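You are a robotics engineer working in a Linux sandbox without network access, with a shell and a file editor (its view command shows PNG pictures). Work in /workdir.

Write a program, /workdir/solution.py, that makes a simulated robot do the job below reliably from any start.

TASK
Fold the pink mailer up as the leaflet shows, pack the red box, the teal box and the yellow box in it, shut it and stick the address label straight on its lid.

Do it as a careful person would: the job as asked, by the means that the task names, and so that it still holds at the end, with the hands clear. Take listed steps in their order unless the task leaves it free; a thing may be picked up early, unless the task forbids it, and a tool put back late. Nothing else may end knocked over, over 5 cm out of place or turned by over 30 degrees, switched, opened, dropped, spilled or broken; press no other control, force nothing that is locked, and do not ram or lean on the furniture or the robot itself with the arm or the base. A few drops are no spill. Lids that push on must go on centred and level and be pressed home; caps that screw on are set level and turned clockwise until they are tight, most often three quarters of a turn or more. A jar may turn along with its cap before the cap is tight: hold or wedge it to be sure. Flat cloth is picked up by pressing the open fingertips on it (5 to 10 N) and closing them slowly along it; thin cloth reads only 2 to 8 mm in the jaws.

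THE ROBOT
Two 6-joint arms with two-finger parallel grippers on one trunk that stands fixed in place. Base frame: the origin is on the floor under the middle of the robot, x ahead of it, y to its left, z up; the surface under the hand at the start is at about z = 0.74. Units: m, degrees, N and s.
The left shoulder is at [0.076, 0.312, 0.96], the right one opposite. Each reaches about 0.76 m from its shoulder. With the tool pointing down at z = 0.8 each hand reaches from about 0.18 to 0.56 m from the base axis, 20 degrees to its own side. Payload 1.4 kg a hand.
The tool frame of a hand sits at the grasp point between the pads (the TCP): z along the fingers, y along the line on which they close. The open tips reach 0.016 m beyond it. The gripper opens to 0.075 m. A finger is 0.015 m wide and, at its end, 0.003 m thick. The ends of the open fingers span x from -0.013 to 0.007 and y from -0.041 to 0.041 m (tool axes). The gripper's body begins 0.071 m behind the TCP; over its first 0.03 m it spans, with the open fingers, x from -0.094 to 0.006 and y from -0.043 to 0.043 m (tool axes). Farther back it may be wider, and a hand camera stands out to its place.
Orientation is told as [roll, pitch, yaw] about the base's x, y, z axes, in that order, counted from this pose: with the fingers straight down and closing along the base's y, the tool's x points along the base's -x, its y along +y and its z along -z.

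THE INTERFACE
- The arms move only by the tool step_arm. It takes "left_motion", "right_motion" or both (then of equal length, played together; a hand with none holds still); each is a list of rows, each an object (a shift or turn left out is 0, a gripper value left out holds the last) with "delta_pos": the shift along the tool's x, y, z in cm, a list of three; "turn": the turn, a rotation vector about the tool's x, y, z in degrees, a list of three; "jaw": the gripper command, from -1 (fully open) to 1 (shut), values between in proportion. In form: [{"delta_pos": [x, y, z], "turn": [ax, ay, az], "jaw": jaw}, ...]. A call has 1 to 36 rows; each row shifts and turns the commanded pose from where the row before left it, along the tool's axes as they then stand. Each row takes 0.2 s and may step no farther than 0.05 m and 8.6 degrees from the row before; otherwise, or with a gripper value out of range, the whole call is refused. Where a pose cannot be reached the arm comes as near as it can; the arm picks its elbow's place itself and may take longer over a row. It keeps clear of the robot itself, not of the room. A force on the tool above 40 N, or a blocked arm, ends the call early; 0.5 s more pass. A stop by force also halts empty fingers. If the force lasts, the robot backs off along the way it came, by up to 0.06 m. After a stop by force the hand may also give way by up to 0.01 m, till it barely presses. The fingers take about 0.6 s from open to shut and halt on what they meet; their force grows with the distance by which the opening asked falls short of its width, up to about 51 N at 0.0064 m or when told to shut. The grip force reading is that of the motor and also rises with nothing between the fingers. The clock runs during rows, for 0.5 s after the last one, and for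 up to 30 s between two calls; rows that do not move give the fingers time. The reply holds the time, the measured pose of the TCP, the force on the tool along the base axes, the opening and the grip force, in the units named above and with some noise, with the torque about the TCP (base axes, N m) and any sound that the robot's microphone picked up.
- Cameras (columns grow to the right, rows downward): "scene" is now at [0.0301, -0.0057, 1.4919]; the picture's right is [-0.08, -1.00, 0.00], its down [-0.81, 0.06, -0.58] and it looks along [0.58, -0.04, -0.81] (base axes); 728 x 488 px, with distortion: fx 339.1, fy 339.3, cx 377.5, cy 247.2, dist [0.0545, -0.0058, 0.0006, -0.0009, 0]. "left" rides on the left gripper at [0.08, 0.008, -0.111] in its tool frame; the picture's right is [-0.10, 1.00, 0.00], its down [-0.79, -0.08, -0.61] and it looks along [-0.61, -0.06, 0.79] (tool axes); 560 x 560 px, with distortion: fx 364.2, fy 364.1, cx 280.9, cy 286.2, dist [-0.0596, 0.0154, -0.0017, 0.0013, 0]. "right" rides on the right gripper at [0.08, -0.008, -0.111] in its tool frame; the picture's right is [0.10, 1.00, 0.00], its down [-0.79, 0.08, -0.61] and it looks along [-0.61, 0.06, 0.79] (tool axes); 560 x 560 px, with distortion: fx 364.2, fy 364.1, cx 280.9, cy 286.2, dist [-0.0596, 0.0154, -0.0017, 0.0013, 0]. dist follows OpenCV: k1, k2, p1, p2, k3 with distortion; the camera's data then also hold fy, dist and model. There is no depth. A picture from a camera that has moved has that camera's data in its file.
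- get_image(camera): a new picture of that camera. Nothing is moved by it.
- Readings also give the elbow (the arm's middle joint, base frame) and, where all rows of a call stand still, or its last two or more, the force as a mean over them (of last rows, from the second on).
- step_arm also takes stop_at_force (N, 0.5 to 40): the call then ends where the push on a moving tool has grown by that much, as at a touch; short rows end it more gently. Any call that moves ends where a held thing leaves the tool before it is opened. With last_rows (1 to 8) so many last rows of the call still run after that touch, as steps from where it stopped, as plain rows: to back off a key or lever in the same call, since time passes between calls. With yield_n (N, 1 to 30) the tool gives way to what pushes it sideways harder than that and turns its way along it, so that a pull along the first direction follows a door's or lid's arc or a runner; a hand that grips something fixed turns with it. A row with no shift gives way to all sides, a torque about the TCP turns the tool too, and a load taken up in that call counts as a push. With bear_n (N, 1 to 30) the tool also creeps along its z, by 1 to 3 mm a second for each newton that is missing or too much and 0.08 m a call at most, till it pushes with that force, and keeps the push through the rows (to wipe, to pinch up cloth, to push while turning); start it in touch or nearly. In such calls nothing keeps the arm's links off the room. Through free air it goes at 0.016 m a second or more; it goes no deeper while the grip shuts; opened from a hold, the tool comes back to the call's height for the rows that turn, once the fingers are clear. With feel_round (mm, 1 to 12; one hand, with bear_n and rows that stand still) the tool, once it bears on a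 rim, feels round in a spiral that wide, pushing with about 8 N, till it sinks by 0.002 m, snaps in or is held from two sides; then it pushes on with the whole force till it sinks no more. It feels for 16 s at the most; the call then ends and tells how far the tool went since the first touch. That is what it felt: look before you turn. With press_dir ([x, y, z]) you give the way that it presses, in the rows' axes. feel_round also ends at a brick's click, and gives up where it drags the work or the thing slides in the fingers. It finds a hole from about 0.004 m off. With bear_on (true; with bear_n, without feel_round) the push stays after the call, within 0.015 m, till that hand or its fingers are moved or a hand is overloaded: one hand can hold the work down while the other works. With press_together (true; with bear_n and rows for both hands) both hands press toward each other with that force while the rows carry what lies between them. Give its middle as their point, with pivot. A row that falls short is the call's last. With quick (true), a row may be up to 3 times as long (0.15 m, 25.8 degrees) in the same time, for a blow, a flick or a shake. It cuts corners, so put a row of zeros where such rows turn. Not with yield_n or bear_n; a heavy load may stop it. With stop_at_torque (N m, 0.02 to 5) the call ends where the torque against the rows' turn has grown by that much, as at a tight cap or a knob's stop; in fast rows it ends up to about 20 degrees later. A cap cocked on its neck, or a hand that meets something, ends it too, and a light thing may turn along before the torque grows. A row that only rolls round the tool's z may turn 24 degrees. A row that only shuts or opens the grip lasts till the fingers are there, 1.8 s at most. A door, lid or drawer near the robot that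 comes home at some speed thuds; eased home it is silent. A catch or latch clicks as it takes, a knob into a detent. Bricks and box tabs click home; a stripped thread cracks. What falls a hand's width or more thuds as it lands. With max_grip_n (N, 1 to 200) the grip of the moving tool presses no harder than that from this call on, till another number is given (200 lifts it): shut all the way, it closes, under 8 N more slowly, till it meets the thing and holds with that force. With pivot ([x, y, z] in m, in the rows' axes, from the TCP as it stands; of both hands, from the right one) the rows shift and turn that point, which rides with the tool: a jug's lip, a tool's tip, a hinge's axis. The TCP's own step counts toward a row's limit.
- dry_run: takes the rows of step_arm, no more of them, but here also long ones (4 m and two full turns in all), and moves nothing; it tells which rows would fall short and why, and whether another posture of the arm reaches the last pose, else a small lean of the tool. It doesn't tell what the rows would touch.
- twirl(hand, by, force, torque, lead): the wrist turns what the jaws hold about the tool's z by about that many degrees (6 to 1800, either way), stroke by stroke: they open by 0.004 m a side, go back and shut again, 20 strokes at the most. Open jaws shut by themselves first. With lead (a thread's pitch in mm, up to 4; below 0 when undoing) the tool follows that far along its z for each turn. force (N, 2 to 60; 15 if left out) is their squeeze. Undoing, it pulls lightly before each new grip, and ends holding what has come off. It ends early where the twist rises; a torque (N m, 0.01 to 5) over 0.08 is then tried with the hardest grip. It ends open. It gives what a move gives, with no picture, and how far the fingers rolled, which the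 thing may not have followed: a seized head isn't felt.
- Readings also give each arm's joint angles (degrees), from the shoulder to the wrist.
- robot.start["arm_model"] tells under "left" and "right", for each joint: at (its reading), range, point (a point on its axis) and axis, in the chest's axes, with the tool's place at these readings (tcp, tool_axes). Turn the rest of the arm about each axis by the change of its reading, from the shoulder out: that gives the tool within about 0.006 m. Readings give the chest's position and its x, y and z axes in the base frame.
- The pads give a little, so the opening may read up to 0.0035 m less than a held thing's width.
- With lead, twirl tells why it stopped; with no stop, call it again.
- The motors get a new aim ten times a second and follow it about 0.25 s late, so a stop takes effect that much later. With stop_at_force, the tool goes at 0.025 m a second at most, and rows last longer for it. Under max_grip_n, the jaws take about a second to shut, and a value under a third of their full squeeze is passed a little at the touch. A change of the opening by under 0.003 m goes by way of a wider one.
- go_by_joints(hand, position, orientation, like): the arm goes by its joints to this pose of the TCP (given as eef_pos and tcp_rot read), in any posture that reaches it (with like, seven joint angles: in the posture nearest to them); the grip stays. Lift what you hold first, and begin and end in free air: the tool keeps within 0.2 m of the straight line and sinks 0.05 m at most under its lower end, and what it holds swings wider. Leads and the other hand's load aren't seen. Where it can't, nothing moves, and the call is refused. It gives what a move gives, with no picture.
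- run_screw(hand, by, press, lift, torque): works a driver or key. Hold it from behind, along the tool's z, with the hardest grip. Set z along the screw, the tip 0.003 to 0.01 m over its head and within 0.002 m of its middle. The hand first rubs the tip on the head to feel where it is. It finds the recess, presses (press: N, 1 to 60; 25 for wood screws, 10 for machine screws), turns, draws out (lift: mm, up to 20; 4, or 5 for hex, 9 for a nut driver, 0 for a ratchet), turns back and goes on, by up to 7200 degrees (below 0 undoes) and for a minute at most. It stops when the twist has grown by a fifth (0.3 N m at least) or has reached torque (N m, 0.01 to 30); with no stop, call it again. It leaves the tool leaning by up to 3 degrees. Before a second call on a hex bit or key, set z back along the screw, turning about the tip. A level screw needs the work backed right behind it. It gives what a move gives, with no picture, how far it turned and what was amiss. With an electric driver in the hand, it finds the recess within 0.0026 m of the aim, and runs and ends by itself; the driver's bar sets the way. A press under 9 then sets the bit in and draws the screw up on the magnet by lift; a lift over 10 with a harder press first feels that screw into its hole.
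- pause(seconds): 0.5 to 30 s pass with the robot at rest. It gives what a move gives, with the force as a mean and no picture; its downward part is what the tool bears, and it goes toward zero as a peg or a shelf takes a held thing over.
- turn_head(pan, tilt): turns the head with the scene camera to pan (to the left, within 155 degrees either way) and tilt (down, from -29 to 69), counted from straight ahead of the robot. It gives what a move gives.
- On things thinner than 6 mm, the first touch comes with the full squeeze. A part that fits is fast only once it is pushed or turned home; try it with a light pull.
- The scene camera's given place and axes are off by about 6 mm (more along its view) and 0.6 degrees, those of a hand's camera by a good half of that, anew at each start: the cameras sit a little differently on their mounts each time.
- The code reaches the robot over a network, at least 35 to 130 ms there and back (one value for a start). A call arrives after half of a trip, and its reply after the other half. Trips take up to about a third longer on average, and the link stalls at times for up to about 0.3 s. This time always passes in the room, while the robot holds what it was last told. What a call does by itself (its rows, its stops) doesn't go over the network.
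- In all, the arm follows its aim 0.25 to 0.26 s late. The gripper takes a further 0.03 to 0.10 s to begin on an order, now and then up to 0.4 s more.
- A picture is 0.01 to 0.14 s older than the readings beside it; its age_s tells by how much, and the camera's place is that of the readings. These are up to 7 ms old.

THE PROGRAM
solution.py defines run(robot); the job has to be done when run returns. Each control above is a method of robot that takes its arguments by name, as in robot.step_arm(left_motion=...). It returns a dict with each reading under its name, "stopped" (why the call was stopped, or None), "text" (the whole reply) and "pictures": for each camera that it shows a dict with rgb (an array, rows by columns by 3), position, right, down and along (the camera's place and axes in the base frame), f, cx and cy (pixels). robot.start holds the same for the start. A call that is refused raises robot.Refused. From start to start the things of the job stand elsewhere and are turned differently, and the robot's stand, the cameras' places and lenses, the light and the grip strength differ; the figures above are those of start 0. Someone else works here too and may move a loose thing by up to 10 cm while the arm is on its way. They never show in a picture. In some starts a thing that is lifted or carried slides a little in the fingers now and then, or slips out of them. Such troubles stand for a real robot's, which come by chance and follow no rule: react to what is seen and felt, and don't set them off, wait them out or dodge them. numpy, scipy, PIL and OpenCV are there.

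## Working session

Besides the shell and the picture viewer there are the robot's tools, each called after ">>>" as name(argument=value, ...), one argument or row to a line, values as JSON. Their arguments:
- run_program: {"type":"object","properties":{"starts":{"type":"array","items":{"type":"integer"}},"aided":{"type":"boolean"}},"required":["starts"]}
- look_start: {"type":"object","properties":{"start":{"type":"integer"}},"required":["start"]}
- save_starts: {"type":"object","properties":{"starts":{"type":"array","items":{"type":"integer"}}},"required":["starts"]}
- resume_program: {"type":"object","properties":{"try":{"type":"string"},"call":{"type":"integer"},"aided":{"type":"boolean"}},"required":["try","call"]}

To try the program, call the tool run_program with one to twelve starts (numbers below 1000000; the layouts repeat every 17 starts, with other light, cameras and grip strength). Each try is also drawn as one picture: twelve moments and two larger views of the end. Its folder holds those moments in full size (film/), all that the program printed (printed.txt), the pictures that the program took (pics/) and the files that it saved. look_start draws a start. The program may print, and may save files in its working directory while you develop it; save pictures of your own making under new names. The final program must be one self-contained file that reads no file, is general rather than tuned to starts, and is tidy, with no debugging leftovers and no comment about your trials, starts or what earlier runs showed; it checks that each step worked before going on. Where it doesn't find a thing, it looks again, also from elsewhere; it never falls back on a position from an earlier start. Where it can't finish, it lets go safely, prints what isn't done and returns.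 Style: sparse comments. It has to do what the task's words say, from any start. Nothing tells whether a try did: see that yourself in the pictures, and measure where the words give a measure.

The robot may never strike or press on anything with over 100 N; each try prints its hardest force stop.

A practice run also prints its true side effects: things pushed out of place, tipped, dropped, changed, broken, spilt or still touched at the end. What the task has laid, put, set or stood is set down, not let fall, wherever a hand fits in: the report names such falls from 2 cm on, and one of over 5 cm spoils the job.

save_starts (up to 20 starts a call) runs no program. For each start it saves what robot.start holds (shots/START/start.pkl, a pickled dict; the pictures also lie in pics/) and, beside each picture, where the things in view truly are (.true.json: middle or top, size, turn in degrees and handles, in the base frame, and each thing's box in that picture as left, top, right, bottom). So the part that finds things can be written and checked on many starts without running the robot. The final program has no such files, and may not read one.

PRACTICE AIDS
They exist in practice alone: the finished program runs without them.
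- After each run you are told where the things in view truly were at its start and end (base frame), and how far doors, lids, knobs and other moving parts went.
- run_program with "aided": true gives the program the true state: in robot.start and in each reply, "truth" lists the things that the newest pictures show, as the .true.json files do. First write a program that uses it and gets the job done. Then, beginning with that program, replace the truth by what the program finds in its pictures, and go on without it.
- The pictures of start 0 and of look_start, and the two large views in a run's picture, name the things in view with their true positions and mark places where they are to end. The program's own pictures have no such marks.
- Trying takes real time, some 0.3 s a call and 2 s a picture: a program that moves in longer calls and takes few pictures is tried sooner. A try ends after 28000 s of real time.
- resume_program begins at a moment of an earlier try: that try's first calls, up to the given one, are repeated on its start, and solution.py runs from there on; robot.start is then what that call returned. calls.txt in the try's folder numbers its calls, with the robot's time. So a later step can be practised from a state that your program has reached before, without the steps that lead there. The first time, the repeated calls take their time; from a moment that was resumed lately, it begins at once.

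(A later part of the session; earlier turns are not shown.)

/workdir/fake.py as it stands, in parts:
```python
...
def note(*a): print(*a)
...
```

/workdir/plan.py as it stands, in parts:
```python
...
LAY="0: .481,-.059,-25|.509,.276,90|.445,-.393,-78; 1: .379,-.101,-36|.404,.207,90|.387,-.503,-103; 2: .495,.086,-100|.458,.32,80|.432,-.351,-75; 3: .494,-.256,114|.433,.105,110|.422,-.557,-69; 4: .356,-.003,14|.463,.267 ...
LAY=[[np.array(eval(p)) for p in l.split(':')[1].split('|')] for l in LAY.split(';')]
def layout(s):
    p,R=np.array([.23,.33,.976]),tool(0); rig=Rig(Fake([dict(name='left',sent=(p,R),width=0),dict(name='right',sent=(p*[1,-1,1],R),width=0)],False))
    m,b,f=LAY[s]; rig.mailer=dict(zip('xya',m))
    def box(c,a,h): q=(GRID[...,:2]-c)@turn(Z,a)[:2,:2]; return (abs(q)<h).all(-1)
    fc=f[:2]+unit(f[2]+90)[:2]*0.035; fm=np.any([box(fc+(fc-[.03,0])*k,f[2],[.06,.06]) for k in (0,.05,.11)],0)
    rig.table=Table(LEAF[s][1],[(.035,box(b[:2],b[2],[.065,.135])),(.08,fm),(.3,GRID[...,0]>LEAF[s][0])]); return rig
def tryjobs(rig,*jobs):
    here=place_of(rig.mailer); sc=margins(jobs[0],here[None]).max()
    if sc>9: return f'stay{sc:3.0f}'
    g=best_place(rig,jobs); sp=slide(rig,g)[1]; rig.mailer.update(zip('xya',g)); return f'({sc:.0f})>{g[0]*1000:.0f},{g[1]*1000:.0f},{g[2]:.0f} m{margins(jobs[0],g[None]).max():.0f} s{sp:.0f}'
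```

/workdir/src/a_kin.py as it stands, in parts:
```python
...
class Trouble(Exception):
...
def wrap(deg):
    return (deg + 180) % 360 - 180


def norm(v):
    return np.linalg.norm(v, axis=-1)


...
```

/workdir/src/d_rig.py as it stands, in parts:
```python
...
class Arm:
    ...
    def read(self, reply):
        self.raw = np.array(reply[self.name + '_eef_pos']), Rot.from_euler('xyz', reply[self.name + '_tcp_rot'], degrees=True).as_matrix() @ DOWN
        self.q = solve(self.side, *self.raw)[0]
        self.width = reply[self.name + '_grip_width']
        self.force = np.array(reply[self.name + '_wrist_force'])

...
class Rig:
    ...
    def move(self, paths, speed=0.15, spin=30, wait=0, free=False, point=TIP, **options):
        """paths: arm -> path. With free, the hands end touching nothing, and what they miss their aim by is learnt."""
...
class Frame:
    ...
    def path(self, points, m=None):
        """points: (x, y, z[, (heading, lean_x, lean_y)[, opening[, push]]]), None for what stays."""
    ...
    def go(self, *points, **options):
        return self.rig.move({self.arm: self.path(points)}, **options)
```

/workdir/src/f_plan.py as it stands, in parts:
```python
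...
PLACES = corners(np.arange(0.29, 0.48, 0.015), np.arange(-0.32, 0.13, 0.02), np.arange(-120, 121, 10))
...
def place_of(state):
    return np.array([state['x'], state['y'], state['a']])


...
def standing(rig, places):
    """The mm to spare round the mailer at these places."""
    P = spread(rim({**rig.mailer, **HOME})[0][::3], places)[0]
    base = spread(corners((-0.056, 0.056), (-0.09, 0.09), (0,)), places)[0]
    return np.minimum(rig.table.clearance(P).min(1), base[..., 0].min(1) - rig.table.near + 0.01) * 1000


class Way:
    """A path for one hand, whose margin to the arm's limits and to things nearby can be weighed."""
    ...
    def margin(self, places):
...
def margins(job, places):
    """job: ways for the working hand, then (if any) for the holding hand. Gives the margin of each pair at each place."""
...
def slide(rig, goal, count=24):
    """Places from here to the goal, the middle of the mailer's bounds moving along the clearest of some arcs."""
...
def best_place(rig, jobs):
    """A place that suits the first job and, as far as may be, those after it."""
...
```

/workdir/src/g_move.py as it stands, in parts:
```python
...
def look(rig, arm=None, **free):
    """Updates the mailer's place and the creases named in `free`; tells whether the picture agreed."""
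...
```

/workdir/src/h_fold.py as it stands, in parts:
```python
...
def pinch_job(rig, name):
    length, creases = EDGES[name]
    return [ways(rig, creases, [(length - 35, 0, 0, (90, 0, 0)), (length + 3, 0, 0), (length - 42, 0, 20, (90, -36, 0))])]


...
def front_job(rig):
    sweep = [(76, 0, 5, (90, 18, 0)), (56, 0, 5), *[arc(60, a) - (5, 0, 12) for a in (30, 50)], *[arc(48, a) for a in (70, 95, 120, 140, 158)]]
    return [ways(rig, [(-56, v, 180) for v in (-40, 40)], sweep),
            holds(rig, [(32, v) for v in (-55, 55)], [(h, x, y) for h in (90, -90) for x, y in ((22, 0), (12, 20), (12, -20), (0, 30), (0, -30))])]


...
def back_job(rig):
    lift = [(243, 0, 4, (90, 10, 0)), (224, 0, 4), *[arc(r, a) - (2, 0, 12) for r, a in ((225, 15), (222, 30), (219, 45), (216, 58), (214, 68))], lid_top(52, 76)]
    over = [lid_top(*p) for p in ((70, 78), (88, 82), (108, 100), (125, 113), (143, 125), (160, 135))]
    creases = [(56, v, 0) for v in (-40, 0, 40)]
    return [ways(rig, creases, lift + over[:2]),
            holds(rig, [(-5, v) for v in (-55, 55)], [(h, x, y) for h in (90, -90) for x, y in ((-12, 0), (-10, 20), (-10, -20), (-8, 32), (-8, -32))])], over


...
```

```bash
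cd /workdir && cat src/f_plan.py src/g_move.py src/h_fold.py
```

```text
class Table:
    """What stands round the mailer: the table's near edge, and the distance to low, middling and tall things."""

    def __init__(self, near, things):
        self.near = near
        things = [*things, (0.125, GRID[..., 0] < 0.17)]
        self.maps = [(height, cv2.distanceTransform((~mask).astype(np.uint8), cv2.DIST_L2, 5) * CELL) for height, mask in things]

    def clearance(self, P):
        i, j = (np.clip((P[..., k] - GRID[0, 0, k]) / CELL + 0.5, 0, GRID.shape[k] - 1).astype(int) for k in (0, 1))
        return np.min([np.maximum(away[i, j], P[..., 2] - TABLE - height) for height, away in self.maps], 0)


def survey(view, state):
    uv = view.project(GRID)
    mailer = cv2.dilate(view.fill(outlines(state)), np.ones((11, 11), np.uint8))
    seen = view.open_at(uv) & (view.sample(mailer, uv) == 0)
    colour = view.sample(view.log, uv) - table_colour(view)
    lines = view.sample(cv2.morphologyEx(view.log[..., 1], cv2.MORPH_BLACKHAT, np.ones((5, 5), np.uint8)), uv) > 0.13
    tint, dark = np.ptp(colour, axis=-1) > 0.33, colour.max(-1) < -0.75
    x = GRID[..., 0]
    strip = (x[:, 0] > 0.15) & (x[:, 0] < 0.33), abs(GRID[0, :, 1] + 0.1) < 0.3
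    step = np.where(seen[2:] & seen[:-2], colour[2:, :, 1] - colour[:-2, :, 1], 0)[strip[0][1:-1]][:, strip[1]]
    edges = np.flatnonzero((step > 0.15).mean(1) > 0.2)
    near = x[strip[0], 0][edges.max()] if len(edges) else 0.19
    count, blob, sizes, _ = cv2.connectedComponentsWithStats((seen & (x > near + 0.02) & (lines | tint | dark)).astype(np.uint8))
    things = {0.035: [], 0.08: [], 0.3: []}
    for k in range(1, count):
        part = blob == k
        if sizes[k, 4] >= 12:
            things[0.035 if tint[part].mean() > 0.45 else 0.08 if dark[part].mean() > 0.3 else 0.3].append(k)
    return Table(near, [(height, np.isin(blob, ks)) for height, ks in things.items()])


HOME = {'x': 0, 'y': 0, 'a': 0}
PLACES = corners(np.arange(0.29, 0.48, 0.015), np.arange(-0.32, 0.13, 0.02), np.arange(-120, 121, 10))
HULL = np.vstack([corners((-0.094, -0.045, 0.007), (-0.045, 0, 0.045), (-0.06, -0.1)), corners((-0.028, 0.007), (-0.01, 0.01), (-0.01,)),
                  rod([0.087, 0, -0.12], [-0.044, 0, -0.17], 0.025)[np.r_[0:6, 14:20]]]) - TIP


def place_of(state):
    return np.array([state['x'], state['y'], state['a']])


def spread(P, places):
    """Points of the mailer's frame at each of the places (x, y, a)."""
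    Q = Rot.from_euler('z', places[:, 2:], degrees=True).as_matrix()
    return P @ Q.transpose(0, 2, 1) + (places * [1, 1, 0])[:, None], Q


def standing(rig, places):
    """The mm to spare round the mailer at these places."""
    P = spread(rim({**rig.mailer, **HOME})[0][::3], places)[0]
    base = spread(corners((-0.056, 0.056), (-0.09, 0.09), (0,)), places)[0]
    return np.minimum(rig.table.clearance(P).min(1), base[..., 0].min(1) - rig.table.near + 0.01) * 1000


class Way:
    """A path for one hand, whose margin to the arm's limits and to things nearby can be weighed."""

    def __init__(self, frame, points):
        self.frame, self.points, self.arm = frame, points, frame.arm
        self.tips, self.axes = [], []
        for p, R, *_ in frame.path(points, HOME):
            self.tips.append(p)
            self.axes.append(self.axes[-1] if R is None else R)
        self.tips, self.axes = np.array(self.tips), np.array(self.axes)
        self.wrists = self.tips - self.axes @ (WRIST + TIP)

    def margin(self, places):
        table = self.frame.rig.table
        tips, Q = spread(self.tips, places)
        hull = spread((HULL @ self.axes.transpose(0, 2, 1) + self.tips[:, None]).reshape(-1, 3), places)[0]
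        ledge = np.where(tips[..., 2] < TABLE + 0.003, tips[..., 0] - table.near - 0.02, 1).min(1)
        free = np.min([table.clearance(hull).min(1), table.clearance(tips).min(1) - 0.02, ledge], 0)
        return np.minimum(self.arm.room(tips, Q[:, None] @ self.axes).min(1), free * 700)


def margins(job, places):
    """job: ways for the working hand, then (if any) for the holding hand. Gives the margin of each pair at each place."""
    work = np.array([way.margin(places) for way in job[0]]).T[:, :, None]
    if len(job) == 1:
        return work
    score = np.minimum(work, np.array([way.margin(places) for way in job[1]]).T[:, None])
    left = unit(90 - places[:, 2])
    for (i, a), (j, b) in product(enumerate(job[0]), enumerate(job[1])):
        apart = (a.wrists[:, None] - b.wrists).reshape(-1, 3)
        crossed = (left @ apart.T * a.arm.side).min(1) + 0.05
        score[:, i, j] = np.minimum(score[:, i, j], np.minimum(norm(apart).min() - 0.14, crossed) * 500) if a.arm is not b.arm else -99
    return score


def slide(rig, goal, count=24):
    """Places from here to the goal, the middle of the mailer's bounds moving along the clearest of some arcs."""
    start, t = place_of(rig.mailer), np.linspace(0, 1, count + 1)[:, None]
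    a = start[2] + wrap(goal[2] - start[2]) * t
    turned = spread(rim({**rig.mailer, **HOME})[0], np.c_[0 * t, 0 * t, a])[0]
    middle = (turned.max(1) + turned.min(1))[:, :2] / 2
    line = (start[:2] + middle[0]) * (1 - t) + (goal[:2] + middle[-1]) * t - middle
    arcs = [np.c_[line + 4 * t * (1 - t) * bow, a] for bow in sorted(product((-0.03, 0, 0.03), repeat=2), key=norm)]
    spare = [np.minimum(standing(rig, path)[2:], 12).min() for path in arcs]
    return arcs[np.argmax(spare)], max(spare)


def best_place(rig, jobs):
    """A place that suits the first job and, as far as may be, those after it."""
    places = PLACES[standing(rig, PLACES) > 8]
    now = margins(jobs[0], places).max((1, 2)) if len(places) else np.zeros(0)
    places, score = places[now > now.max(initial=0) - 8], np.minimum(now, 14)[now > now.max(initial=0) - 8]
    if not len(places):
        raise Trouble('there is no room to work on the mailer')
    for job in jobs[1:]:
        score = score + 0.4 * np.clip(margins(job, places).max((1, 2)), 0, 12)
    off = places - place_of(rig.mailer)
    score = score + 0.1 * np.minimum(standing(rig, places), 25) - 20 * norm(off[:, :2]) - abs(wrap(off[:, 2])) / 25
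    ranked = np.argsort(-score)[:12]
    return places[max(ranked, key=lambda k: score[k] + min(slide(rig, places[k])[1], 6))]


FREE = (0, 0, 0)


def look(rig, arm=None, **free):
    """Updates the mailer's place and the creases named in `free`; tells whether the picture agreed."""
    view = rig.view(arm)
    camera = (0.001, 0.2) if arm else (0.0005, 0.05)
    fit = Fit(view, rig.mailer, {**FLAT, **free}, camera, (24, 16, 10, 6, 4) if arm else (10, 6, 4, 4))
    if not arm and fit.share < 0.75:
        fit = Fit(view, locate(view, rig.mailer, rig.mailer['a'] + np.arange(-60, 61, 5), 0.2), {**FLAT, **free}, camera, (10, 6, 4, 4))
    note('   look', rig.nview, np.array([(fit.state.get(k, 0) - rig.mailer.get(k, 0)) * (1000 if k in 'xy' else 1) for k in fit.keys]), fit.count, fit.share)
    if fit.share < 0.6 or fit.count < 25:
        return False
    rig.mailer = fit.state
    if not arm:
        rig.table = survey(view, rig.mailer)
    return True


def overlook(rig, **free):
    rig.park(*rig.arms)
    if not look(rig, **free) and not look(rig, **free):
        raise Trouble('the mailer is out of sight or out of shape')


def reaching(arm, tip):
    """A hand that leans towards its shoulder as far as it must to get there."""
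    out = tip - shoulder(arm.side)
    lean = -unit(bearing(out)) * np.interp(norm(out[:2]), [0.3, 0.42, 0.5, 0.58, 0.65], [0, 8, 18, 33, 48])
    return tool(np.clip(bearing(out), -25, 25), *lean[:2])


SPOTS = np.array([(u, v, 0) for u in (-25, 25) for v in (-185, -122, -60, 0, 60, 122, 185)]
                 + [(u, v, 0) for u in (-86, 87, 145, 200, 254) for v in (-50, 0, 50)]) / 1000


def drag(rig, path):
    """Slides the flat blank under two fingertips, as far along the path as one hold reaches."""
    P = spread(SPOTS + TABLE * Z, path)[0]
    R = [np.array([[reaching(arm, p) for p in row] for row in P]) for arm in rig.arms]
    far = [norm((P - shoulder(arm.side))[..., :2]) for arm in rig.arms]
    firm = (P[..., 0] > max(0.26, rig.table.near + 0.03)) & (rig.table.clearance(P + 0.06 * Z) > 0.024)
    ok = [(arm.room(P, axes) > 6) & firm & (r < 0.56) for arm, axes, r in zip(rig.arms, R, far)]
    wrists = [P - axes @ (WRIST + TIP) for axes in R]
    apart, span = wrists[0][:, :, None] - wrists[1][:, None], norm(SPOTS[:, None] - SPOTS)
    good = np.cumprod(ok[0][:, :, None] & ok[1][:, None] & (norm(apart) > 0.18) & (apart[..., 1] > 0.1) & (span > 0.135), axis=0)
    strain = (good * (np.maximum(far[0] - 0.44, 0)[:, :, None] + np.maximum(far[1] - 0.44, 0)[:, None])).max(0)
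    pair = np.unravel_index(np.argmax(good.sum(0) * np.minimum(span, 0.36) - 5 * strain), span.shape)
    n = good[:, pair[0], pair[1]].sum()
    note('drag', SPOTS[pair[0]] * 1000, SPOTS[pair[1]] * 1000, n)
    if n < 2:
        raise Trouble('the hands cannot slide the blank')
    tracks = {arm: (P[:n, i], axes[:n, i]) for arm, axes, i in zip(rig.arms, R, pair)}
    rig.move({arm: [(p[0] + 0.08 * Z, axes[0], SHUT), (p[0] + 0.012 * Z,)] for arm, (p, axes) in tracks.items()}, free=True)
    rig.move({arm: [(p[0],), (None, None, None, -5 * Z)] for arm, (p, axes) in tracks.items()}, speed=0.05)
    every = int(np.clip(0.025 / max(norm(np.diff(p, axis=0)).max() for p, axes in tracks.values()), 1, n - 1))
    paths = {}
    for arm, (p, axes) in tracks.items():
        way = np.gradient(p, axis=0)
        push = 3 * way / (norm(way)[:, None] + 1e-6) - 5 * Z
        paths[arm] = [(None, None, None, push[0])] + [(p[k], axes[k], None, push[k]) for k in (*range(every, n - 1, every), n - 1)]
    rig.move(paths, speed=0.2, tag='dragged')
    rig.move({arm: [(None, None, None, -2 * Z), (arm.pose()[0] + 0.07 * Z, None, None, 0 * Z)] for arm in rig.arms})
    rig.mailer.update(zip('xya', path[n - 1]))


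def carry(rig, path):
    """Grips the standing front wall and leads the mailer along the path, as far as one grip reaches."""
    ways = [Way(Frame(rig, arm, -60, v, 0, flip), [(0, 0, 100, (90, 0, lean), 0.05), (0, 0, 32)])
            for arm in rig.arms for flip in (1, -1) for v in (-45, 45) for lean in (-25, 0, 15, 30)]
    spare = np.minimum.accumulate(np.array([way.margin(path) for way in ways]), axis=1)
    counts = (spare > 4).sum(1)
    k = np.argmax([n + min(row[n - 1], 15) / 20 - abs(way.points[0][3][2]) / 200 for n, row, way in zip(counts, spare, ways)])
    m, (above, low), n = ways[k].frame, ways[k].points, counts[k]
    note('carry', m.arm.name, m.at * 1000, m.flip, above, n)
    if n < 3:
        raise Trouble('no hand can take the mailer by its front wall')
    m.go(above, free=True)
    if not look(rig, m.arm):
        return
    m.go((0, 0, 70), low, speed=0.08, free=True)
    m.go((*low, None, SHUT), wait=2)
    if m.arm.width > 0.0002 or True:
        path = path + np.linspace(place_of(rig.mailer) - path[0], 0, len(path))
        poses = [m.path([(0, 0, 34, above[3])], dict(zip('xya', place)))[0] for place in path[:n]]
        every = int(np.clip(min(0.025 / (norm(poses[1][0] - poses[0][0]) + 1e-6), 6 / (abs(path[1, 2] - path[0, 2]) + 1e-6)), 1, n - 1))
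        rig.move({m.arm: poses[every:-1:every] + poses[-1:]}, tag='carried')
        rig.mailer.update(zip('xya', path[n - 1]))
    m.go((*low, None, 0.04), low, low, (0, 0, 100))


def arrange(rig, *jobs):
    """Brings the mailer to where the first job can be done, and gives the best ways of doing it."""
    goal = None
    for attempt in range(7):
        here = place_of(rig.mailer)
        score = margins(jobs[0], here[None])[0]
        there = goal is not None and norm(goal[:2] - here[:2]) < 0.012 and abs(wrap(goal[2] - here[2])) < 4
        if score.max() > (9 if attempt < 3 else 4) or there and score.max() > 0:
            best = np.unravel_index(np.argmax(np.minimum(score, 15) + score / 100), score.shape)
            note('   ways', best, score.max())
            return [ways[k] for ways, k in zip(jobs[0], best)]
        goal = best_place(rig, jobs)
        note('goal', goal * [1000, 1000, 1], score.max(), margins(jobs[0], goal[None]).max(), slide(rig, goal)[1])
        rig.park(*rig.arms)
        (carry if rig.mailer.get('front', 0) > 60 else drag)(rig, slide(rig, goal)[0])
        overlook(rig)
    raise Trouble('the mailer could not be brought within reach')


def arc(radius, deg):
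    return np.array([radius * np.cos(np.radians(deg)), 0, radius * np.sin(np.radians(deg))])


def ways(rig, creases, points, arms=None):
    return [Way(Frame(rig, arm, *crease, flip), points) for crease in creases for arm in arms or rig.arms for flip in (1, -1)]


def holds(rig, spots, hands):
    return [Way(Frame(rig, arm), [(*spot, 0, hand)]) for arm in rig.arms for spot in spots for hand in hands]


def press(way, force):
    x, y, _, hand = way.points[0]
    way.frame.go((x, y, 100, hand, SHUT), (x, y, 12), free=True)
    way.frame.go((x, y, 0), (x, y, 0, None, None, (0, 0, -force)), speed=0.05, tag='press')


def release(way):
    x, y = way.points[0][:2]
    way.frame.go((x, y, 0, None, None, FREE), (x, y, 100), free=True)


def insist(m, point, push, done, most):
    """Pushes harder and harder at a point until done(tip) holds."""
    for force in np.arange(2, most + 1, 1.5):
        m.go((*point, None, None, tuple(np.multiply(push, force))), tag='insist')
        if done(m.tip()):
            return True
    return False


EDGES = {'front': (61.5, [(-56, v, 180) for v in (-45, 45)]), 'flap': (56.2, [(227.3, v, 0) for v in (-35, 35)])}


def pinch_job(rig, name):
    length, creases = EDGES[name]
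    return [ways(rig, creases, [(length - 35, 0, 0, (90, 0, 0)), (length + 3, 0, 0), (length - 42, 0, 20, (90, -36, 0))])]


def pinch(m, name):
    """One fingertip bears on the card by the crease, the other grips the free edge and is rolled up with it."""
    rig, arm, length = m.rig, m.arm, EDGES[name][0]
    x = length - 34.5
    m.go((x, 0, 90, (90, 1.5, 0), OPEN), (x, 0, 40), free=True)
    if not look(rig, arm, **{name: 5}):
        return False
    m.go((x, 0, 20), (x, 0, 9), speed=0.05, free=True)
    m.go((x, 0, -1), (x, 0, -1, None, None, (0, 0, -24)), speed=0.04)
    held = m.go((x, 0, -1, None, length / 1000 - 0.01), wait=3, max_grip_n=20, tag='squeeze')
    if held:
        inner = TIP + Y * m.flip * arm.width / 2
        m.go((m.tip()[0] - arm.width * 500, 0, 0, (90, -36, 0), None, (0, 0, -19)), spin=40, max_grip_n=12, point=inner, tag='rolled')
        held = arm.width > length / 1000 - 0.004
    x, _, z = m.local(arm.aim()[0] + arm.aim()[1] @ (TIP - arm.point))
    m.go((x, 0, z, None, None, FREE), (x + 10, 0, z + 12, None, OPEN), (x + 15, 0, 60, (90, -10, 0)), max_grip_n=200, free=True, tag='left it')
    if held:
        rig.mailer[name] = 15
    return held


def raise_edge(rig, name, *later):
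    for attempt in range(8):
        way, = arrange(rig, pinch_job(rig, name), *later)
        rig.park(rig.other(way.arm))
        if pinch(way.frame, name):
            return
        if attempt % 2:
            overlook(rig)
    raise Trouble(f'the {name} panel could not be raised')


def front_job(rig):
    sweep = [(76, 0, 5, (90, 18, 0)), (56, 0, 5), *[arc(60, a) - (5, 0, 12) for a in (30, 50)], *[arc(48, a) for a in (70, 95, 120, 140, 158)]]
    return [ways(rig, [(-56, v, 180) for v in (-40, 40)], sweep),
            holds(rig, [(32, v) for v in (-55, 55)], [(h, x, y) for h in (90, -90) for x, y in ((22, 0), (12, 20), (12, -20), (0, 30), (0, -30))])]


def front_wall(rig):
    raise_edge(rig, 'front', front_job(rig))
    work, hold = arrange(rig, front_job(rig))
    m, (start, *sweep) = work.frame, work.points
    m.go((76, 0, 60, start[3], SHUT), free=True)
    press(hold, 12)
    look(rig, m.arm, front=8)
    m.go(start, speed=0.08, free=True)
    for p in sweep:
        m.go(p, speed=0.08, tag='sweep')
    insist(m, sweep[-1], (-0.3, 0, -1), lambda p: bearing(p[::2] - [0, 2]) > 158, 14)
    m.go((-40, 0, 45, None, None, FREE), (10, 0, 78), (50, 0, 90), tag='back')
    release(hold)
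    rig.mailer['front'] = 83
    overlook(rig, front=10)


def lid_top(wall, slope):
    return (*arc(62, wall) + arc(84, slope), (90, 90 - slope, 0))


def back_job(rig):
    lift = [(243, 0, 4, (90, 10, 0)), (224, 0, 4), *[arc(r, a) - (2, 0, 12) for r, a in ((225, 15), (222, 30), (219, 45), (216, 58), (214, 68))], lid_top(52, 76)]
    over = [lid_top(*p) for p in ((70, 78), (88, 82), (108, 100), (125, 113), (143, 125), (160, 135))]
    creases = [(56, v, 0) for v in (-40, 0, 40)]
    return [ways(rig, creases, lift + over[:2]),
            holds(rig, [(-5, v) for v in (-55, 55)], [(h, x, y) for h in (90, -90) for x, y in ((-12, 0), (-10, 20), (-10, -20), (-8, 32), (-8, -32))])], over


def back_wall(rig):
    job, over = back_job(rig)
    raise_edge(rig, 'flap', job)
    work, hold = arrange(rig, job)
    m, (start, *lift) = work.frame, work.points[:-2]
    outer = TIP - Y * 0.022 * m.flip
    m.go((*start[:2], 60, start[3], 0.044), free=True, point=outer)
    press(hold, 12)
    look(rig, m.arm, flap=8)
    m.go(start, speed=0.08, free=True, point=outer)
    for p in lift:
        m.go(p, speed=0.08, point=outer, tag='up')
    rig.view(m.arm)
    m.go((*lift[-1], SHUT), wait=2, tag='grip')
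    for p in over[:2]:
        m.go(p, speed=0.08, tag='over')
    rig.view()
    release(hold)
    rig.park(hold.arm)
    note('over margin', Way(m, over).margin(place_of(rig.mailer)[None]))
    for p in over[2:]:
        m.go((*p, None, (-0.8, 0, -2.5)), speed=0.08, tag='over')
    rig.view()
    m.go(*over[-2:1:-1], (*lid_top(85, 80), None, FREE), tag='return')
    m.go((*lid_top(85, 80), 0.03), wait=2, tag='open')
    x, _, z = lid_top(85, 80)[:3]
    m.go((x + 16, 0, z + 95), tag='away')
    rig.mailer.update(back=83, lid=-7, flap=5)
    overlook(rig, back=10, lid=10, flap=10)
```

```bash
cd /workdir && cat src/c_vis.py tv.py show.py fake.py plan.py crop.py
```

```text
class View:
    """A picture with the pose of its camera. An error e shifts that by e[:3] and turns it by e[3:]."""

    def __init__(self, pic):
        self.rgb = pic['rgb']
        self.K = np.array([[pic['f'], 0, pic['cx']], [0, pic.get('fy', pic['f']), pic['cy']], [0, 0, 1.0]])
        self.D = np.array(pic.get('dist', [0] * 5), float)
        self.R = Rot.from_matrix(np.array([pic['right'], pic['down'], pic['along']], float).T).as_matrix()
        self.p = np.array(pic['position'], float)
        self.pivot = np.zeros(3)
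        self.log = np.log(cv2.GaussianBlur(self.rgb.astype(np.float32), (0, 0), 0.7) + 3)
        self.red = self.log[..., 0] - self.log[..., 1]
        self.hidden = np.zeros(self.red.shape, np.uint8)

    def moved(self, e):
        if e is None:
            return self.p, self.R
        Q = turn(e[3:])
        return self.p + self.pivot - Q @ self.pivot + e[:3], Q @ self.R

    def project(self, P, e=None):
        p, R = self.moved(e)
        C = (np.reshape(P, (-1, 3)) - p) @ R
        x, y = (C[:, :2] / np.maximum(C[:, 2:], 0.01)).T
        r = np.minimum(x * x + y * y, 2.2)
        k1, k2, p1, p2, k3 = self.D
        bent = np.c_[x * k + 2 * p1 * x * y + p2 * (r + 2 * x * x), y * k + p1 * (r + 2 * y * y) + 2 * p2 * x * y]
        return (bent * self.K[[0, 1], [0, 1]] + self.K[:2, 2]).reshape(np.shape(P)[:-1] + (2,))

    def onto(self, uv, z):
        flat = cv2.undistortPoints(np.array(uv, float).reshape(-1, 1, 2), self.K, self.D).reshape(-1, 2)
        rays = np.c_[flat, np.ones(len(flat))] @ self.R.T
        return self.p + rays * ((z - self.p[2]) / rays[:, 2])[:, None]

    @staticmethod
    def sample(img, uv):
        uv = np.asarray(uv, np.float32)
        grid = uv[:, None] if uv.ndim == 2 else uv
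        out = cv2.remap(img, grid[..., 0], grid[..., 1], cv2.INTER_LINEAR, borderMode=cv2.BORDER_REPLICATE)
        return out.reshape(uv.shape[:-1] + img.shape[2:])

    def open_at(self, uv):
        h, w = self.red.shape
        return (uv > 2).all(-1) & (uv < [w - 3, h - 3]).all(-1) & (self.sample(self.hidden, uv) == 0)

    def fill(self, polygons, e=None):
        mask = np.zeros(self.red.shape, np.uint8)
        for P in polygons:
            P = np.linspace(P, np.roll(P, -1, 0), 5, endpoint=False).transpose(1, 0, 2).reshape(-1, 3)
            cv2.fillPoly(mask, [np.round(np.clip(self.project(P, e), -4000, 4000) * 8).astype(np.int32)], 255, shift=3)
        return mask

    def hide(self, parts):
        for P in parts:
            P = P[(P - self.p) @ self.R[:, 2] > 0.02]
            if len(P) > 2:
                cv2.fillConvexPoly(self.hidden, cv2.convexHull(np.clip(self.project(P), -4000, 4000).astype(np.int32)), 255)
        self.hidden = cv2.dilate(self.hidden, np.ones((7, 7), np.uint8))


def silhouette(view, state, e=None):
    """Rim points of the mailer that should stand out against the room: index, pixel, outward normal."""
    P, along = rim(state)
    uv = view.project(P, e)
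    n = (view.project(P + along * 0.001, e) - uv)[:, ::-1] * [1, -1]
    n /= norm(n)[:, None] + 1e-9
    mask = view.fill(outlines(state), e)
    ahead, behind = (np.max([view.sample(mask, uv + n * s * k) for k in (2.5, 5)], 0) > 127 for s in (1, -1))
    n[ahead] *= -1
    i = np.flatnonzero((ahead != behind) & view.open_at(uv) & ((P - view.p) @ view.R[:, 2] > 0.03))
    return i, uv[i], n[i]


def find_edges(view, uv, n, reach):
    """How far along n the picture goes from pink to something bright that is not pink."""
    t = np.arange(-reach - 3, reach + 4.0)
    line = uv[:, None] + n[:, None] * t[:, None]
    red, light, seen = view.sample(view.red, line), view.sample(view.log[..., 0], line), view.open_at(line)
    slope = red[:, 2:-4] - red[:, 4:-2]
    gain = light[:, 6:] - light[:, :-6]
    least = np.where(light[:, 6:] > np.log(250), 0.06, 0.11)
    ok = (red[:, :-6] - red[:, 6:] > least) & (gain > -0.3) & (gain < 0.9) & seen[:, 6:] & seen[:, :-6]
    score = np.where(ok, slope, 0) * np.exp(-0.8 * (t[3:-3] / reach) ** 2)
    r, k = np.arange(len(uv)), score.argmax(1)
    a, b, c = (slope[r, np.clip(k + d, 0, 2 * reach)] for d in (-1, 0, 1))
    return k - reach + np.clip((a - c) / (2 * np.minimum(a - 2 * b + c, -1e-6)), -0.5, 0.5), score[r, k] > 0.006


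class Fit:
    """Fits the values named in `free` (name: how far it may be off) and the camera's error to the silhouette."""

    def __init__(self, view, state, free, camera, reaches=(24, 16, 10, 6, 4)):
        self.start, self.keys = dict(state), list(free)
        self.scale = np.array(list(free.values()) + [camera[0]] * 3 + [camera[1]] * 3)
        self.state, self.e, self.count, self.share = dict(state), np.zeros(6), 0, 0.0
        x = np.zeros(len(self.scale))
        for reach in reaches:
            i, uv, n = silhouette(view, *self.unpack(x))
            if len(i) < 15:
                return
            d, ok = find_edges(view, uv, n, reach)
            if ok.sum() < 15:
                return
            i, n, goal = i[ok], n[ok], (uv + n * d[:, None])[ok]

            def miss(x):
                state, e = self.unpack(x)
                return ((view.project(rim(state)[0][i], e) - goal) * n).sum(1)
            r = miss(x)
            J = np.array([miss(x + 0.01 * u) - r for u in np.eye(len(x))]).T / 0.01
            step = np.zeros(len(x))
            for part in (0.5, 0.3, 0.2, 0.2):
                soft = max(part * reach, 1.5)
                w = (1 + ((r + J @ step) / soft) ** 2) ** -2 / (1.5 + 0.4 * soft) ** 2
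                info = J.T @ (J * w[:, None])
                step = -np.linalg.solve(info + np.eye(len(x)), J.T @ (w * r) + x)
            x = x + step
        self.state, self.e = self.unpack(x)
        self.info = info / np.outer(self.scale, self.scale)
        self.spread = dict(zip(self.keys, np.sqrt(np.diag(np.linalg.inv(info + np.eye(len(x))))) * self.scale))
        self.edges = i, goal, n, miss(x)
        self.count = (abs(self.edges[3]) < 2).sum()
        self.share = self.count / len(ok)

    def unpack(self, x):
        x = x * self.scale
        return {**self.start, **{k: self.start.get(k, 0) + d for k, d in zip(self.keys, x)}}, x[-6:]


CELL = 0.004
GRID = np.stack(np.meshgrid(np.arange(0.0, 0.9, CELL), np.arange(-0.8, 0.7, CELL), [TABLE], indexing='ij'), -1)[:, :, 0]


def table_colour(view):
    uv = view.project(GRID[70:140, 70:290])
    colours = view.sample(view.log, uv)[view.open_at(uv)]
    bright = colours[colours[:, 1] > np.percentile(colours[:, 1], 90) - 0.25]
    red = bright[:, 0] - bright[:, 1]
    return np.median(bright[red < np.percentile(red, 15) + 0.06], 0)


def locate(view, state, angles, radius):
    """Slides the mailer's silhouette over the pink of a scene picture, to within `radius` of its last place."""
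    uv = view.project(GRID)
    r, g, b = np.moveaxis(view.sample(view.log, uv) - table_colour(view), -1, 0)
    pink = (r - g > 0.14) & (r - g < 0.75) & (r > -0.8) & (b - g > -0.12) & (b - g < 0.55 * (r - g) + 0.03)
    votes = (np.where(pink, 1.0, -0.7) * view.open_at(uv)).astype(np.float32)
    pad = int(radius / CELL)
    votes = cv2.copyMakeBorder(votes, pad, pad, pad, pad, cv2.BORDER_CONSTANT, value=0)
    best = (-np.inf, state)
    for a in angles:
        shape = (view.sample(view.fill(outlines({**state, 'a': a})), uv) / 255).astype(np.float32)
        _, score, _, (j, i) = cv2.minMaxLoc(cv2.matchTemplate(votes, shape, cv2.TM_CCORR))
        if score > best[0]:
            best = (score, {**state, 'x': state['x'] + (i - pad) * CELL, 'y': state['y'] + (j - pad) * CELL, 'a': wrap(a)})
    return best[1]
import pickle,glob,sys,os,json,time
for f in sorted(glob.glob('/workdir/src/*.py')):
    exec(compile(open(f).read(),f,'exec'))
np.set_printoptions(precision=4,suppress=True,linewidth=200)
def draw(v,S,fit=None,sc=1):
    im=cv2.resize(v.rgb[:,:,::-1].copy(),None,fx=sc,fy=sc,interpolation=cv2.INTER_CUBIC); e=None if fit is None else fit.e
    cs,_=cv2.findContours(cv2.resize(v.hidden,None,fx=sc,fy=sc),cv2.RETR_LIST,cv2.CHAIN_APPROX_NONE); cv2.drawContours(im,cs,-1,(0,200,200),1)
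    for p in v.project(rim(S)[0],e): cv2.circle(im,tuple(np.clip((p+.5)*sc,-9999,9999).astype(int).tolist()),1,(255,80,0),-1)
    if fit is not None and fit.count:
        for p,r in zip(fit.edges[1],fit.edges[3]): cv2.circle(im,tuple(((p+.5)*sc).astype(int).tolist()),1,(0,255,0) if abs(r)<2 else (0,0,255),-1)
    return im
def sheet(ims,cols,sc=1,path='/workdir/tmp/a.png'):
    ims=[cv2.resize(i,None,fx=sc,fy=sc,interpolation=cv2.INTER_AREA) for i in ims]; H=max(i.shape[0] for i in ims); W=max(i.shape[1] for i in ims)
    ims=[cv2.copyMakeBorder(i,0,H-i.shape[0],0,W-i.shape[1],cv2.BORDER_CONSTANT) for i in ims]
    while len(ims)%cols: ims.append(np.zeros_like(ims[0]))
    cv2.imwrite(path,np.vstack([np.hstack(ims[k:k+cols]) for k in range(0,len(ims),cols)]))
def load(run,n):
    d=pickle.load(open(glob.glob(f'/workdir/runs/{run}*/v{n:03d}.pkl')[0],'rb')); v=View.__new__(View); v.__dict__.update(d)
    v.rgb=cv2.imdecode(d['rgb'],1); v.hidden=cv2.imdecode(d['hidden'],0); v.log=np.log(cv2.GaussianBlur(v.rgb.astype(np.float32),(0,0),0.7)+3); v.red=v.log[...,0]-v.log[...,1]; return v
TN={'front':'front wall','back':'back wall','lid':'lid','flap':'tuck flap'}
for n,w in (('L','left '),('R','right ')): TN.update({n+'front ear':w+'front ear',n+'back ear':w+'back ear',n+'outer':w+'outer wall',n+'top':w+'wall top',n+'inner':w+'inner wall',n+'wing':w+'lid wing'})
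def tstate(v): return {**v.state,**{k:v.truth[t]['now'] for k,t in TN.items() if t in v.truth}}
exec(open('/workdir/tv.py').read())
# show.py run cols scale n...   (scene views are cropped about the mailer); n with 'o' draws the model
a=sys.argv; ims=[]
for n in a[4:]:
    v=load(a[1],int(n.rstrip('ot'))); im=draw(v,tstate(v) if n[-1]=='t' else v.state) if n[-1] in 'ot' else v.rgb[:,:,::-1].copy()
    if v.cam=='scene':
        c=v.project(np.array([v.state['x'],v.state['y'],0.8])).astype(int); x=int(np.clip(c[0]-140,0,448)); y=int(np.clip(c[1]-160,0,208)); im=cv2.resize(im[y:y+280,x:x+280],(560,560),interpolation=cv2.INTER_CUBIC)
    cv2.putText(im,n+' '+v.cam,(4,22),0,0.8,(0,255,255),2); ims.append(im)
sheet(ims,int(a[2]),float(a[3]))
exec(open('/workdir/tv.py').read())
def note(*a): print(*a)
class Fake:
    def __init__(s,arms,verbose=True): s.P={a['name']:list(a['sent']) for a in arms}; s.W={a['name']:a['width'] for a in arms}; s.start=s.reply(); s.verbose=verbose
    def reply(s):
        r={'stopped':None,'text':''}
        for n,(p,R) in s.P.items(): r.update({n+'_eef_pos':p,n+'_tcp_rot':Rot.from_matrix(R@DOWN).as_euler('xyz',degrees=True),n+'_grip_width':s.W[n],n+'_wrist_force':[0,0,0]})
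        return r
    def step_arm(s,**k):
        for n in s.P:
            for i,row in enumerate(k.get(n+'_motion',[])):
                p,R=s.P[n]; s.P[n]=[p+R@row['delta_pos']/100,R@turn(row['turn'])]; s.W[n]=(1-row['jaw'])/2*OPEN
                if s.verbose==n: print(n,i+1,(s.P[n][0]*1000).round(),solve(1 if n=='left' else -1,*s.P[n])[0].round(1))
        return s.reply()
def fake(run,stage,verbose=False):
    st=[pickle.loads(v) for v in pickle.load(open(glob.glob(f'/workdir/runs/{run}*/state.pkl')[0],'rb')).values()]
    name,d,arms=[x for x in st if x[0]==stage][0]; rig=Rig(Fake(arms,verbose)); rig.__dict__.update(d)
    for a,x in zip(rig.arms,arms): a.__dict__.update(x)
    return rig
exec(open('/workdir/fake.py').read())
LEAF=[(.82,.28),(.72,.19),(.76,.23),(.74,.205),(.71,.19),(.79,.228),(.685,.19),(.68,.19),(.79,.28),(.67,.19),(.76,.225),(.755,.225),(.64,.19),(.69,.2),(.72,.2),(.74,.215),(.675,.19)]
LAY="0: .481,-.059,-25|.509,.276,90|.445,-.393,-78; 1: .379,-.101,-36|.404,.207,90|.387,-.503,-103; 2: .495,.086,-100|.458,.32,80|.432,-.351,-75; 3: .494,-.256,114|.433,.105,110|.422,-.557,-69; 4: .356,-.003,14|.463,.267,87|.398,-.38,-82; 5: .427,-.176,-20|.439,.16,90|.467,-.48,-98; 6: .328,-.182,-9|.57,.146,90|.383,-.497,-77; 7: .344,-.25,-21|.444,.123,90|.365,-.507,-122; 8: .443,-.156,28|.492,.183,100|.518,-.495,-97; 9: .345,-.153,-16|.318,.267,160|.392,-.471,-122; 10: .449,.056,38|.425,.351,72|.462,-.295,-72; 11: .423,.003,-33|.447,.285,95|.436,-.399,-88; 12: .298,-.154,15|.358,.154,78|.309,-.462,-119; 13: .332,-.24,37|.385,.148,100|.384,-.503,-126; 14: .376,-.178,2|.347,.261,13|.404,-.51,-96; 15: .394,-.113,-2|.595,.209,76|.43,-.518,-83; 16: .419,-.205,102|.487,.187,90|.387,-.444,-104"
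LAY=[[np.array(eval(p)) for p in l.split(':')[1].split('|')] for l in LAY.split(';')]
def layout(s):
    p,R=np.array([.23,.33,.976]),tool(0); rig=Rig(Fake([dict(name='left',sent=(p,R),width=0),dict(name='right',sent=(p*[1,-1,1],R),width=0)],False))
    m,b,f=LAY[s]; rig.mailer=dict(zip('xya',m))
    def box(c,a,h): q=(GRID[...,:2]-c)@turn(Z,a)[:2,:2]; return (abs(q)<h).all(-1)
    fc=f[:2]+unit(f[2]+90)[:2]*0.035; fm=np.any([box(fc+(fc-[.03,0])*k,f[2],[.06,.06]) for k in (0,.05,.11)],0)
    rig.table=Table(LEAF[s][1],[(.035,box(b[:2],b[2],[.065,.135])),(.08,fm),(.3,GRID[...,0]>LEAF[s][0])]); return rig
def tryjobs(rig,*jobs):
    here=place_of(rig.mailer); sc=margins(jobs[0],here[None]).max()
    if sc>9: return f'stay{sc:3.0f}'
    g=best_place(rig,jobs); sp=slide(rig,g)[1]; rig.mailer.update(zip('xya',g)); return f'({sc:.0f})>{g[0]*1000:.0f},{g[1]*1000:.0f},{g[2]:.0f} m{margins(jobs[0],g[None]).max():.0f} s{sp:.0f}'
import cv2,glob,numpy as np,sys,os
# crop.py rundir cam from to cols scale y0 y1 x0 x1
a=sys.argv; f=sorted(glob.glob(glob.glob('/workdir/runs/'+a[1]+'*')[0]+'/pics/*_'+a[2]+'.png'),key=lambda p:int(os.path.basename(p).split('_')[0]))
f=f[int(a[3]):int(a[4])]; cols=int(a[5]); sc=float(a[6]); y0,y1,x0,x1=map(int,a[7:11]); ims=[]
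for n in f:
    i=cv2.resize(cv2.imread(n)[y0:y1,x0:x1],None,fx=sc,fy=sc,interpolation=cv2.INTER_CUBIC if sc>1 else cv2.INTER_AREA); cv2.putText(i,os.path.basename(n)[:-4],(4,14),0,0.5,(0,255,255),1); ims.append(i)
while len(ims)%cols: ims.append(np.zeros_like(ims[0]))
cv2.imwrite('/workdir/tmp/a.png',np.vstack([np.hstack(ims[k:k+cols]) for k in range(0,len(ims),cols)])); print(len(f))
```

View /workdir/start0/pics/000_scene.png

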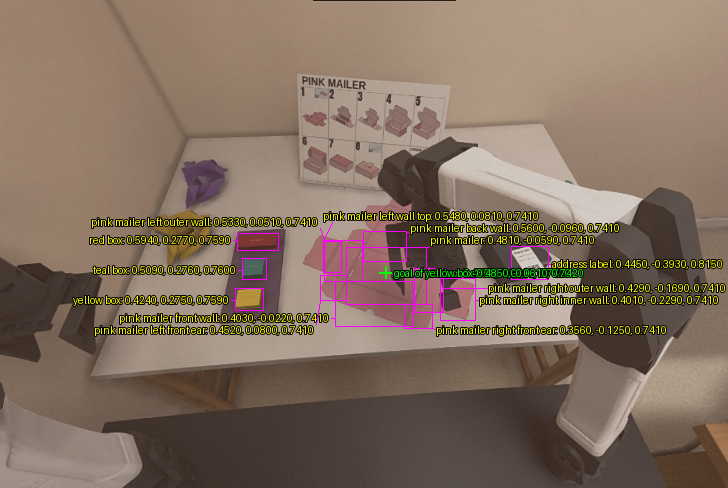

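```bash
cd /workdir && python3 - <<'E'
import re
p='src/f_plan.py'; s=open(p).read()
a=s.index('def best_place')
s=s[:a]+'''def best_place(rig, jobs, reached=None):
    """A place that suits the first job and, as far as may be, those after it. `reached` rates the way there."""
    places = PLACES[standing(rig, PLACES) > 8]
    if not len(places):
        raise Trouble('there is no room to work on the mailer')
    score = np.minimum(margins(jobs[0], places).max((1, 2)), 14)
    places, score = places[score > score.max() - 4], score[score > score.max() - 4]
    for job in jobs[1:]:
        score = score + 0.4 * np.clip(margins(job, places).max((1, 2)), 0, 12)
    off = places - place_of(rig.mailer)
    score = score + 0.1 * np.minimum(standing(rig, places), 25) - 20 * norm(off[:, :2]) - abs(wrap(off[:, 2])) / 12
    ranked = np.argsort(-score)[:12]
    paths = [slide(rig, places[k]) for k in ranked]
    return places[ranked[np.argmax([score[k] + min(spare, 6, reached(path) if reached else 6) for k, (path, spare) in zip(ranked, paths)])]]
'''
open(p,'w').write(s)
p='src/g_move.py'; s=open(p).read()
a=s.index("    if m.arm.width > 0.0002 or True:"); b=s.index("    m.go((*low, None, 0.04)")
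s=s[:a]+"    lead(m, (0, 0, 34, above[3]), (path + np.linspace(place_of(rig.mailer) - path[0], 0, len(path)))[:n])\n"+s[b:]
s=s.replace('''def carry(rig, path):''','''def lead(m, point, path):
    """Moves the mailer along the path with the hand that holds it at this point."""
    poses = [m.path([point], dict(zip('xya', place)))[0] for place in path]
    every = max(1, int(1 / max(norm(poses[1][0] - poses[0][0]) / 0.025, abs(path[1, 2] - path[0, 2]) / 6, 0.1)))
    m.rig.move({m.arm: poses[every:-1:every] + poses[-1:]}, tag='led')
    m.rig.mailer.update(zip('xya', path[-1]))


def carry(rig, path):''')
open(p,'w').write(s)
p='src/h_fold.py'; s=open(p).read()
s=s.replace('''    note('over margin', Way(m, over).margin(place_of(rig.mailer)[None]))
''','''    rig.mailer.update(back=88, lid=-6, flap=0)
    goal = best_place(rig, [[[Way(m, over)]]], lambda path: Way(m, over[1:2]).margin(path).min())
    note('over goal', goal * [1000, 1000, 1], Way(m, over).margin(goal[None]))
    lead(m, over[1], slide(rig, goal)[0])
    look(rig, back=10, lid=10)
''')
open(p,'w').write(s)
E
cat > t.py <<'E'
exec(open('/workdir/plan.py').read())
for s in range(17):
    rig=layout(s); t=time.time(); out=[]
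    fj=front_job(rig); bj,over=back_job(rig)
    out.append(tryjobs(rig,pinch_job(rig,'front'),fj)); out.append(tryjobs(rig,fj)); rig.mailer['front']=83
    out.append(tryjobs(rig,pinch_job(rig,'flap'),bj)); out.append(tryjobs(rig,bj))
    sc=margins(bj,place_of(rig.mailer)[None])[0]; b=np.unravel_index(np.argmax(np.minimum(sc,15)+sc/100),sc.shape); m=bj[0][b[0]].frame
    rig.mailer.update(back=88,lid=-6)
    g=best_place(rig,[[[Way(m,over)]]],lambda path: Way(m,over[1:2]).margin(path).min())
    print(s,LAY[s][0],' | '.join(out),m.arm.name,m.flip,m.at[1],g,Way(m,over).margin(g[None]),Way(m,over[1:2]).margin(slide(rig,g)[0]).min().round(),round(time.time()-t,1))
E
python3 t.py; ./mk
```

```text
0 [  0.481  -0.059 -25.   ] (-8)>470,-60,-40 m14 s12 | stay 28 | (-51)>425,60,-80 m24 s12 | stay 11 right 1 -0.04 [  0.41  -0.12 -60.  ] [14.1271] 15.0 1.2
1 [  0.379  -0.101 -36.   ] stay 20 | stay 17 | (-10)>410,-80,-70 m35 s12 | stay 10 right 1 -0.04 [  0.41  -0.12 -60.  ] [14.1271] 19.0 0.8
2 [   0.495    0.086 -100.   ] stay 14 | (6)>470,80,-100 m14 s12 | (7)>440,60,-110 m14 s12 | stay 14 right 1 -0.04 [  0.41  -0.12 -60.  ] [14.1271] 19.0 1.2
3 [  0.494  -0.256 114.   ] stay 32 | (-32)>470,-220,50 m15 s12 | (-62)>425,-300,80 m20 s12 | (-67)>410,-160,-120 m14 s11 right 1 0.04 [  0.395  -0.32  -90.   ] [10.9003] 15.0 1.6
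4 [ 0.356 -0.003 14.   ] stay 11 | (0)>395,-60,20 m17 s6 | (-79)>425,-140,110 m14 s12 | stay  9 left -1 0.04 [ 0.38  0.06 50.  ] [13.7589] 15.0 1.0
5 [  0.427  -0.176 -20.   ] stay 14 | (-1)>410,-160,-20 m15 s12 | (-65)>425,-40,-80 m35 s12 | stay 14 right 1 -0.04 [  0.41  -0.12 -60.  ] [14.1271] 19.0 1.2
6 [ 0.328 -0.182 -9.   ] (3)>380,-160,-40 m24 s12 | stay 18 | (-5)>410,-80,-70 m20 s12 | stay 10 right 1 -0.04 [  0.41  -0.12 -60.  ] [14.1271] 19.0 1.0
7 [  0.344  -0.25  -21.   ] stay 17 | (0)>395,-220,-40 m15 s12 | (-2)>410,-160,-70 m16 s12 | (8)>425,-100,-80 m13 s12 right 1 -0.04 [  0.41  -0.12 -60.  ] [14.1271] 19.0 1.6
8 [ 0.443 -0.156 28.   ] (2)>440,-220,50 m14 s12 | stay 33 | (-59)>425,-240,90 m18 s12 | (-25)>425,-200,-120 m21 s12 right 1 0.04 [  0.395  -0.32  -90.   ] [10.9003] 15.0 1.8
9 [  0.345  -0.153 -16.   ] stay 17 | (0)>380,-160,-40 m18 s12 | (-5)>410,-80,-70 m22 s12 | stay 10 right 1 -0.04 [  0.41  -0.12 -60.  ] [14.1271] 19.0 1.0
10 [ 0.449  0.056 38.   ] stay 18 | stay 33 | (-38)>425,-60,80 m20 s0 | stay 11 left -1 0.04 [ 0.41  0.12 60.  ] [14.1271] 15.0 0.7
11 [  0.423   0.003 -33.   ] stay 17 | stay 20 | (-38)>425,40,-80 m28 s12 | stay 12 right 1 -0.04 [  0.41  -0.12 -60.  ] [14.1271] 18.0 0.7
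12 [ 0.298 -0.154 15.   ] (-12)>380,-160,-50 m29 s8 | stay 25 | (3)>395,-140,-70 m22 s8 | stay 11 right 1 -0.04 [  0.41  -0.14 -60.  ] [15.5733] 19.0 0.8
13 [ 0.332 -0.24  37.   ] stay 17 | (1)>380,-240,40 m22 s8 | (-48)>410,-280,80 m21 s12 | (-43)>410,-100,-120 m14 s12 right 1 0.04 [  0.395  -0.32  -90.   ] [10.9003] 15.0 1.5
14 [ 0.376 -0.178  2.   ] stay 19 | (0)>410,-140,0 m14 s12 | (-113)>305,-160,-10 m14 s12 | (-41)>425,-60,-80 m14 s12 right 1 -0.04 [  0.41  -0.12 -60.  ] [14.1271] 19.0 2.2
15 [ 0.394 -0.113 -2.   ] stay 13 | (8)>410,-120,0 m22 s12 | (-116)>410,-80,-70 m34 s12 | stay 10 right 1 -0.04 [  0.41  -0.12 -60.  ] [14.1271] 19.0 1.6
16 [  0.419  -0.205 102.   ] stay 34 | stay 12 | stay 29 | (-6)>410,-140,120 m14 s9 left -1 -0.04 [ 0.305  0.08  20.   ] [1.7103] 6.0 0.7
01:53:20
```

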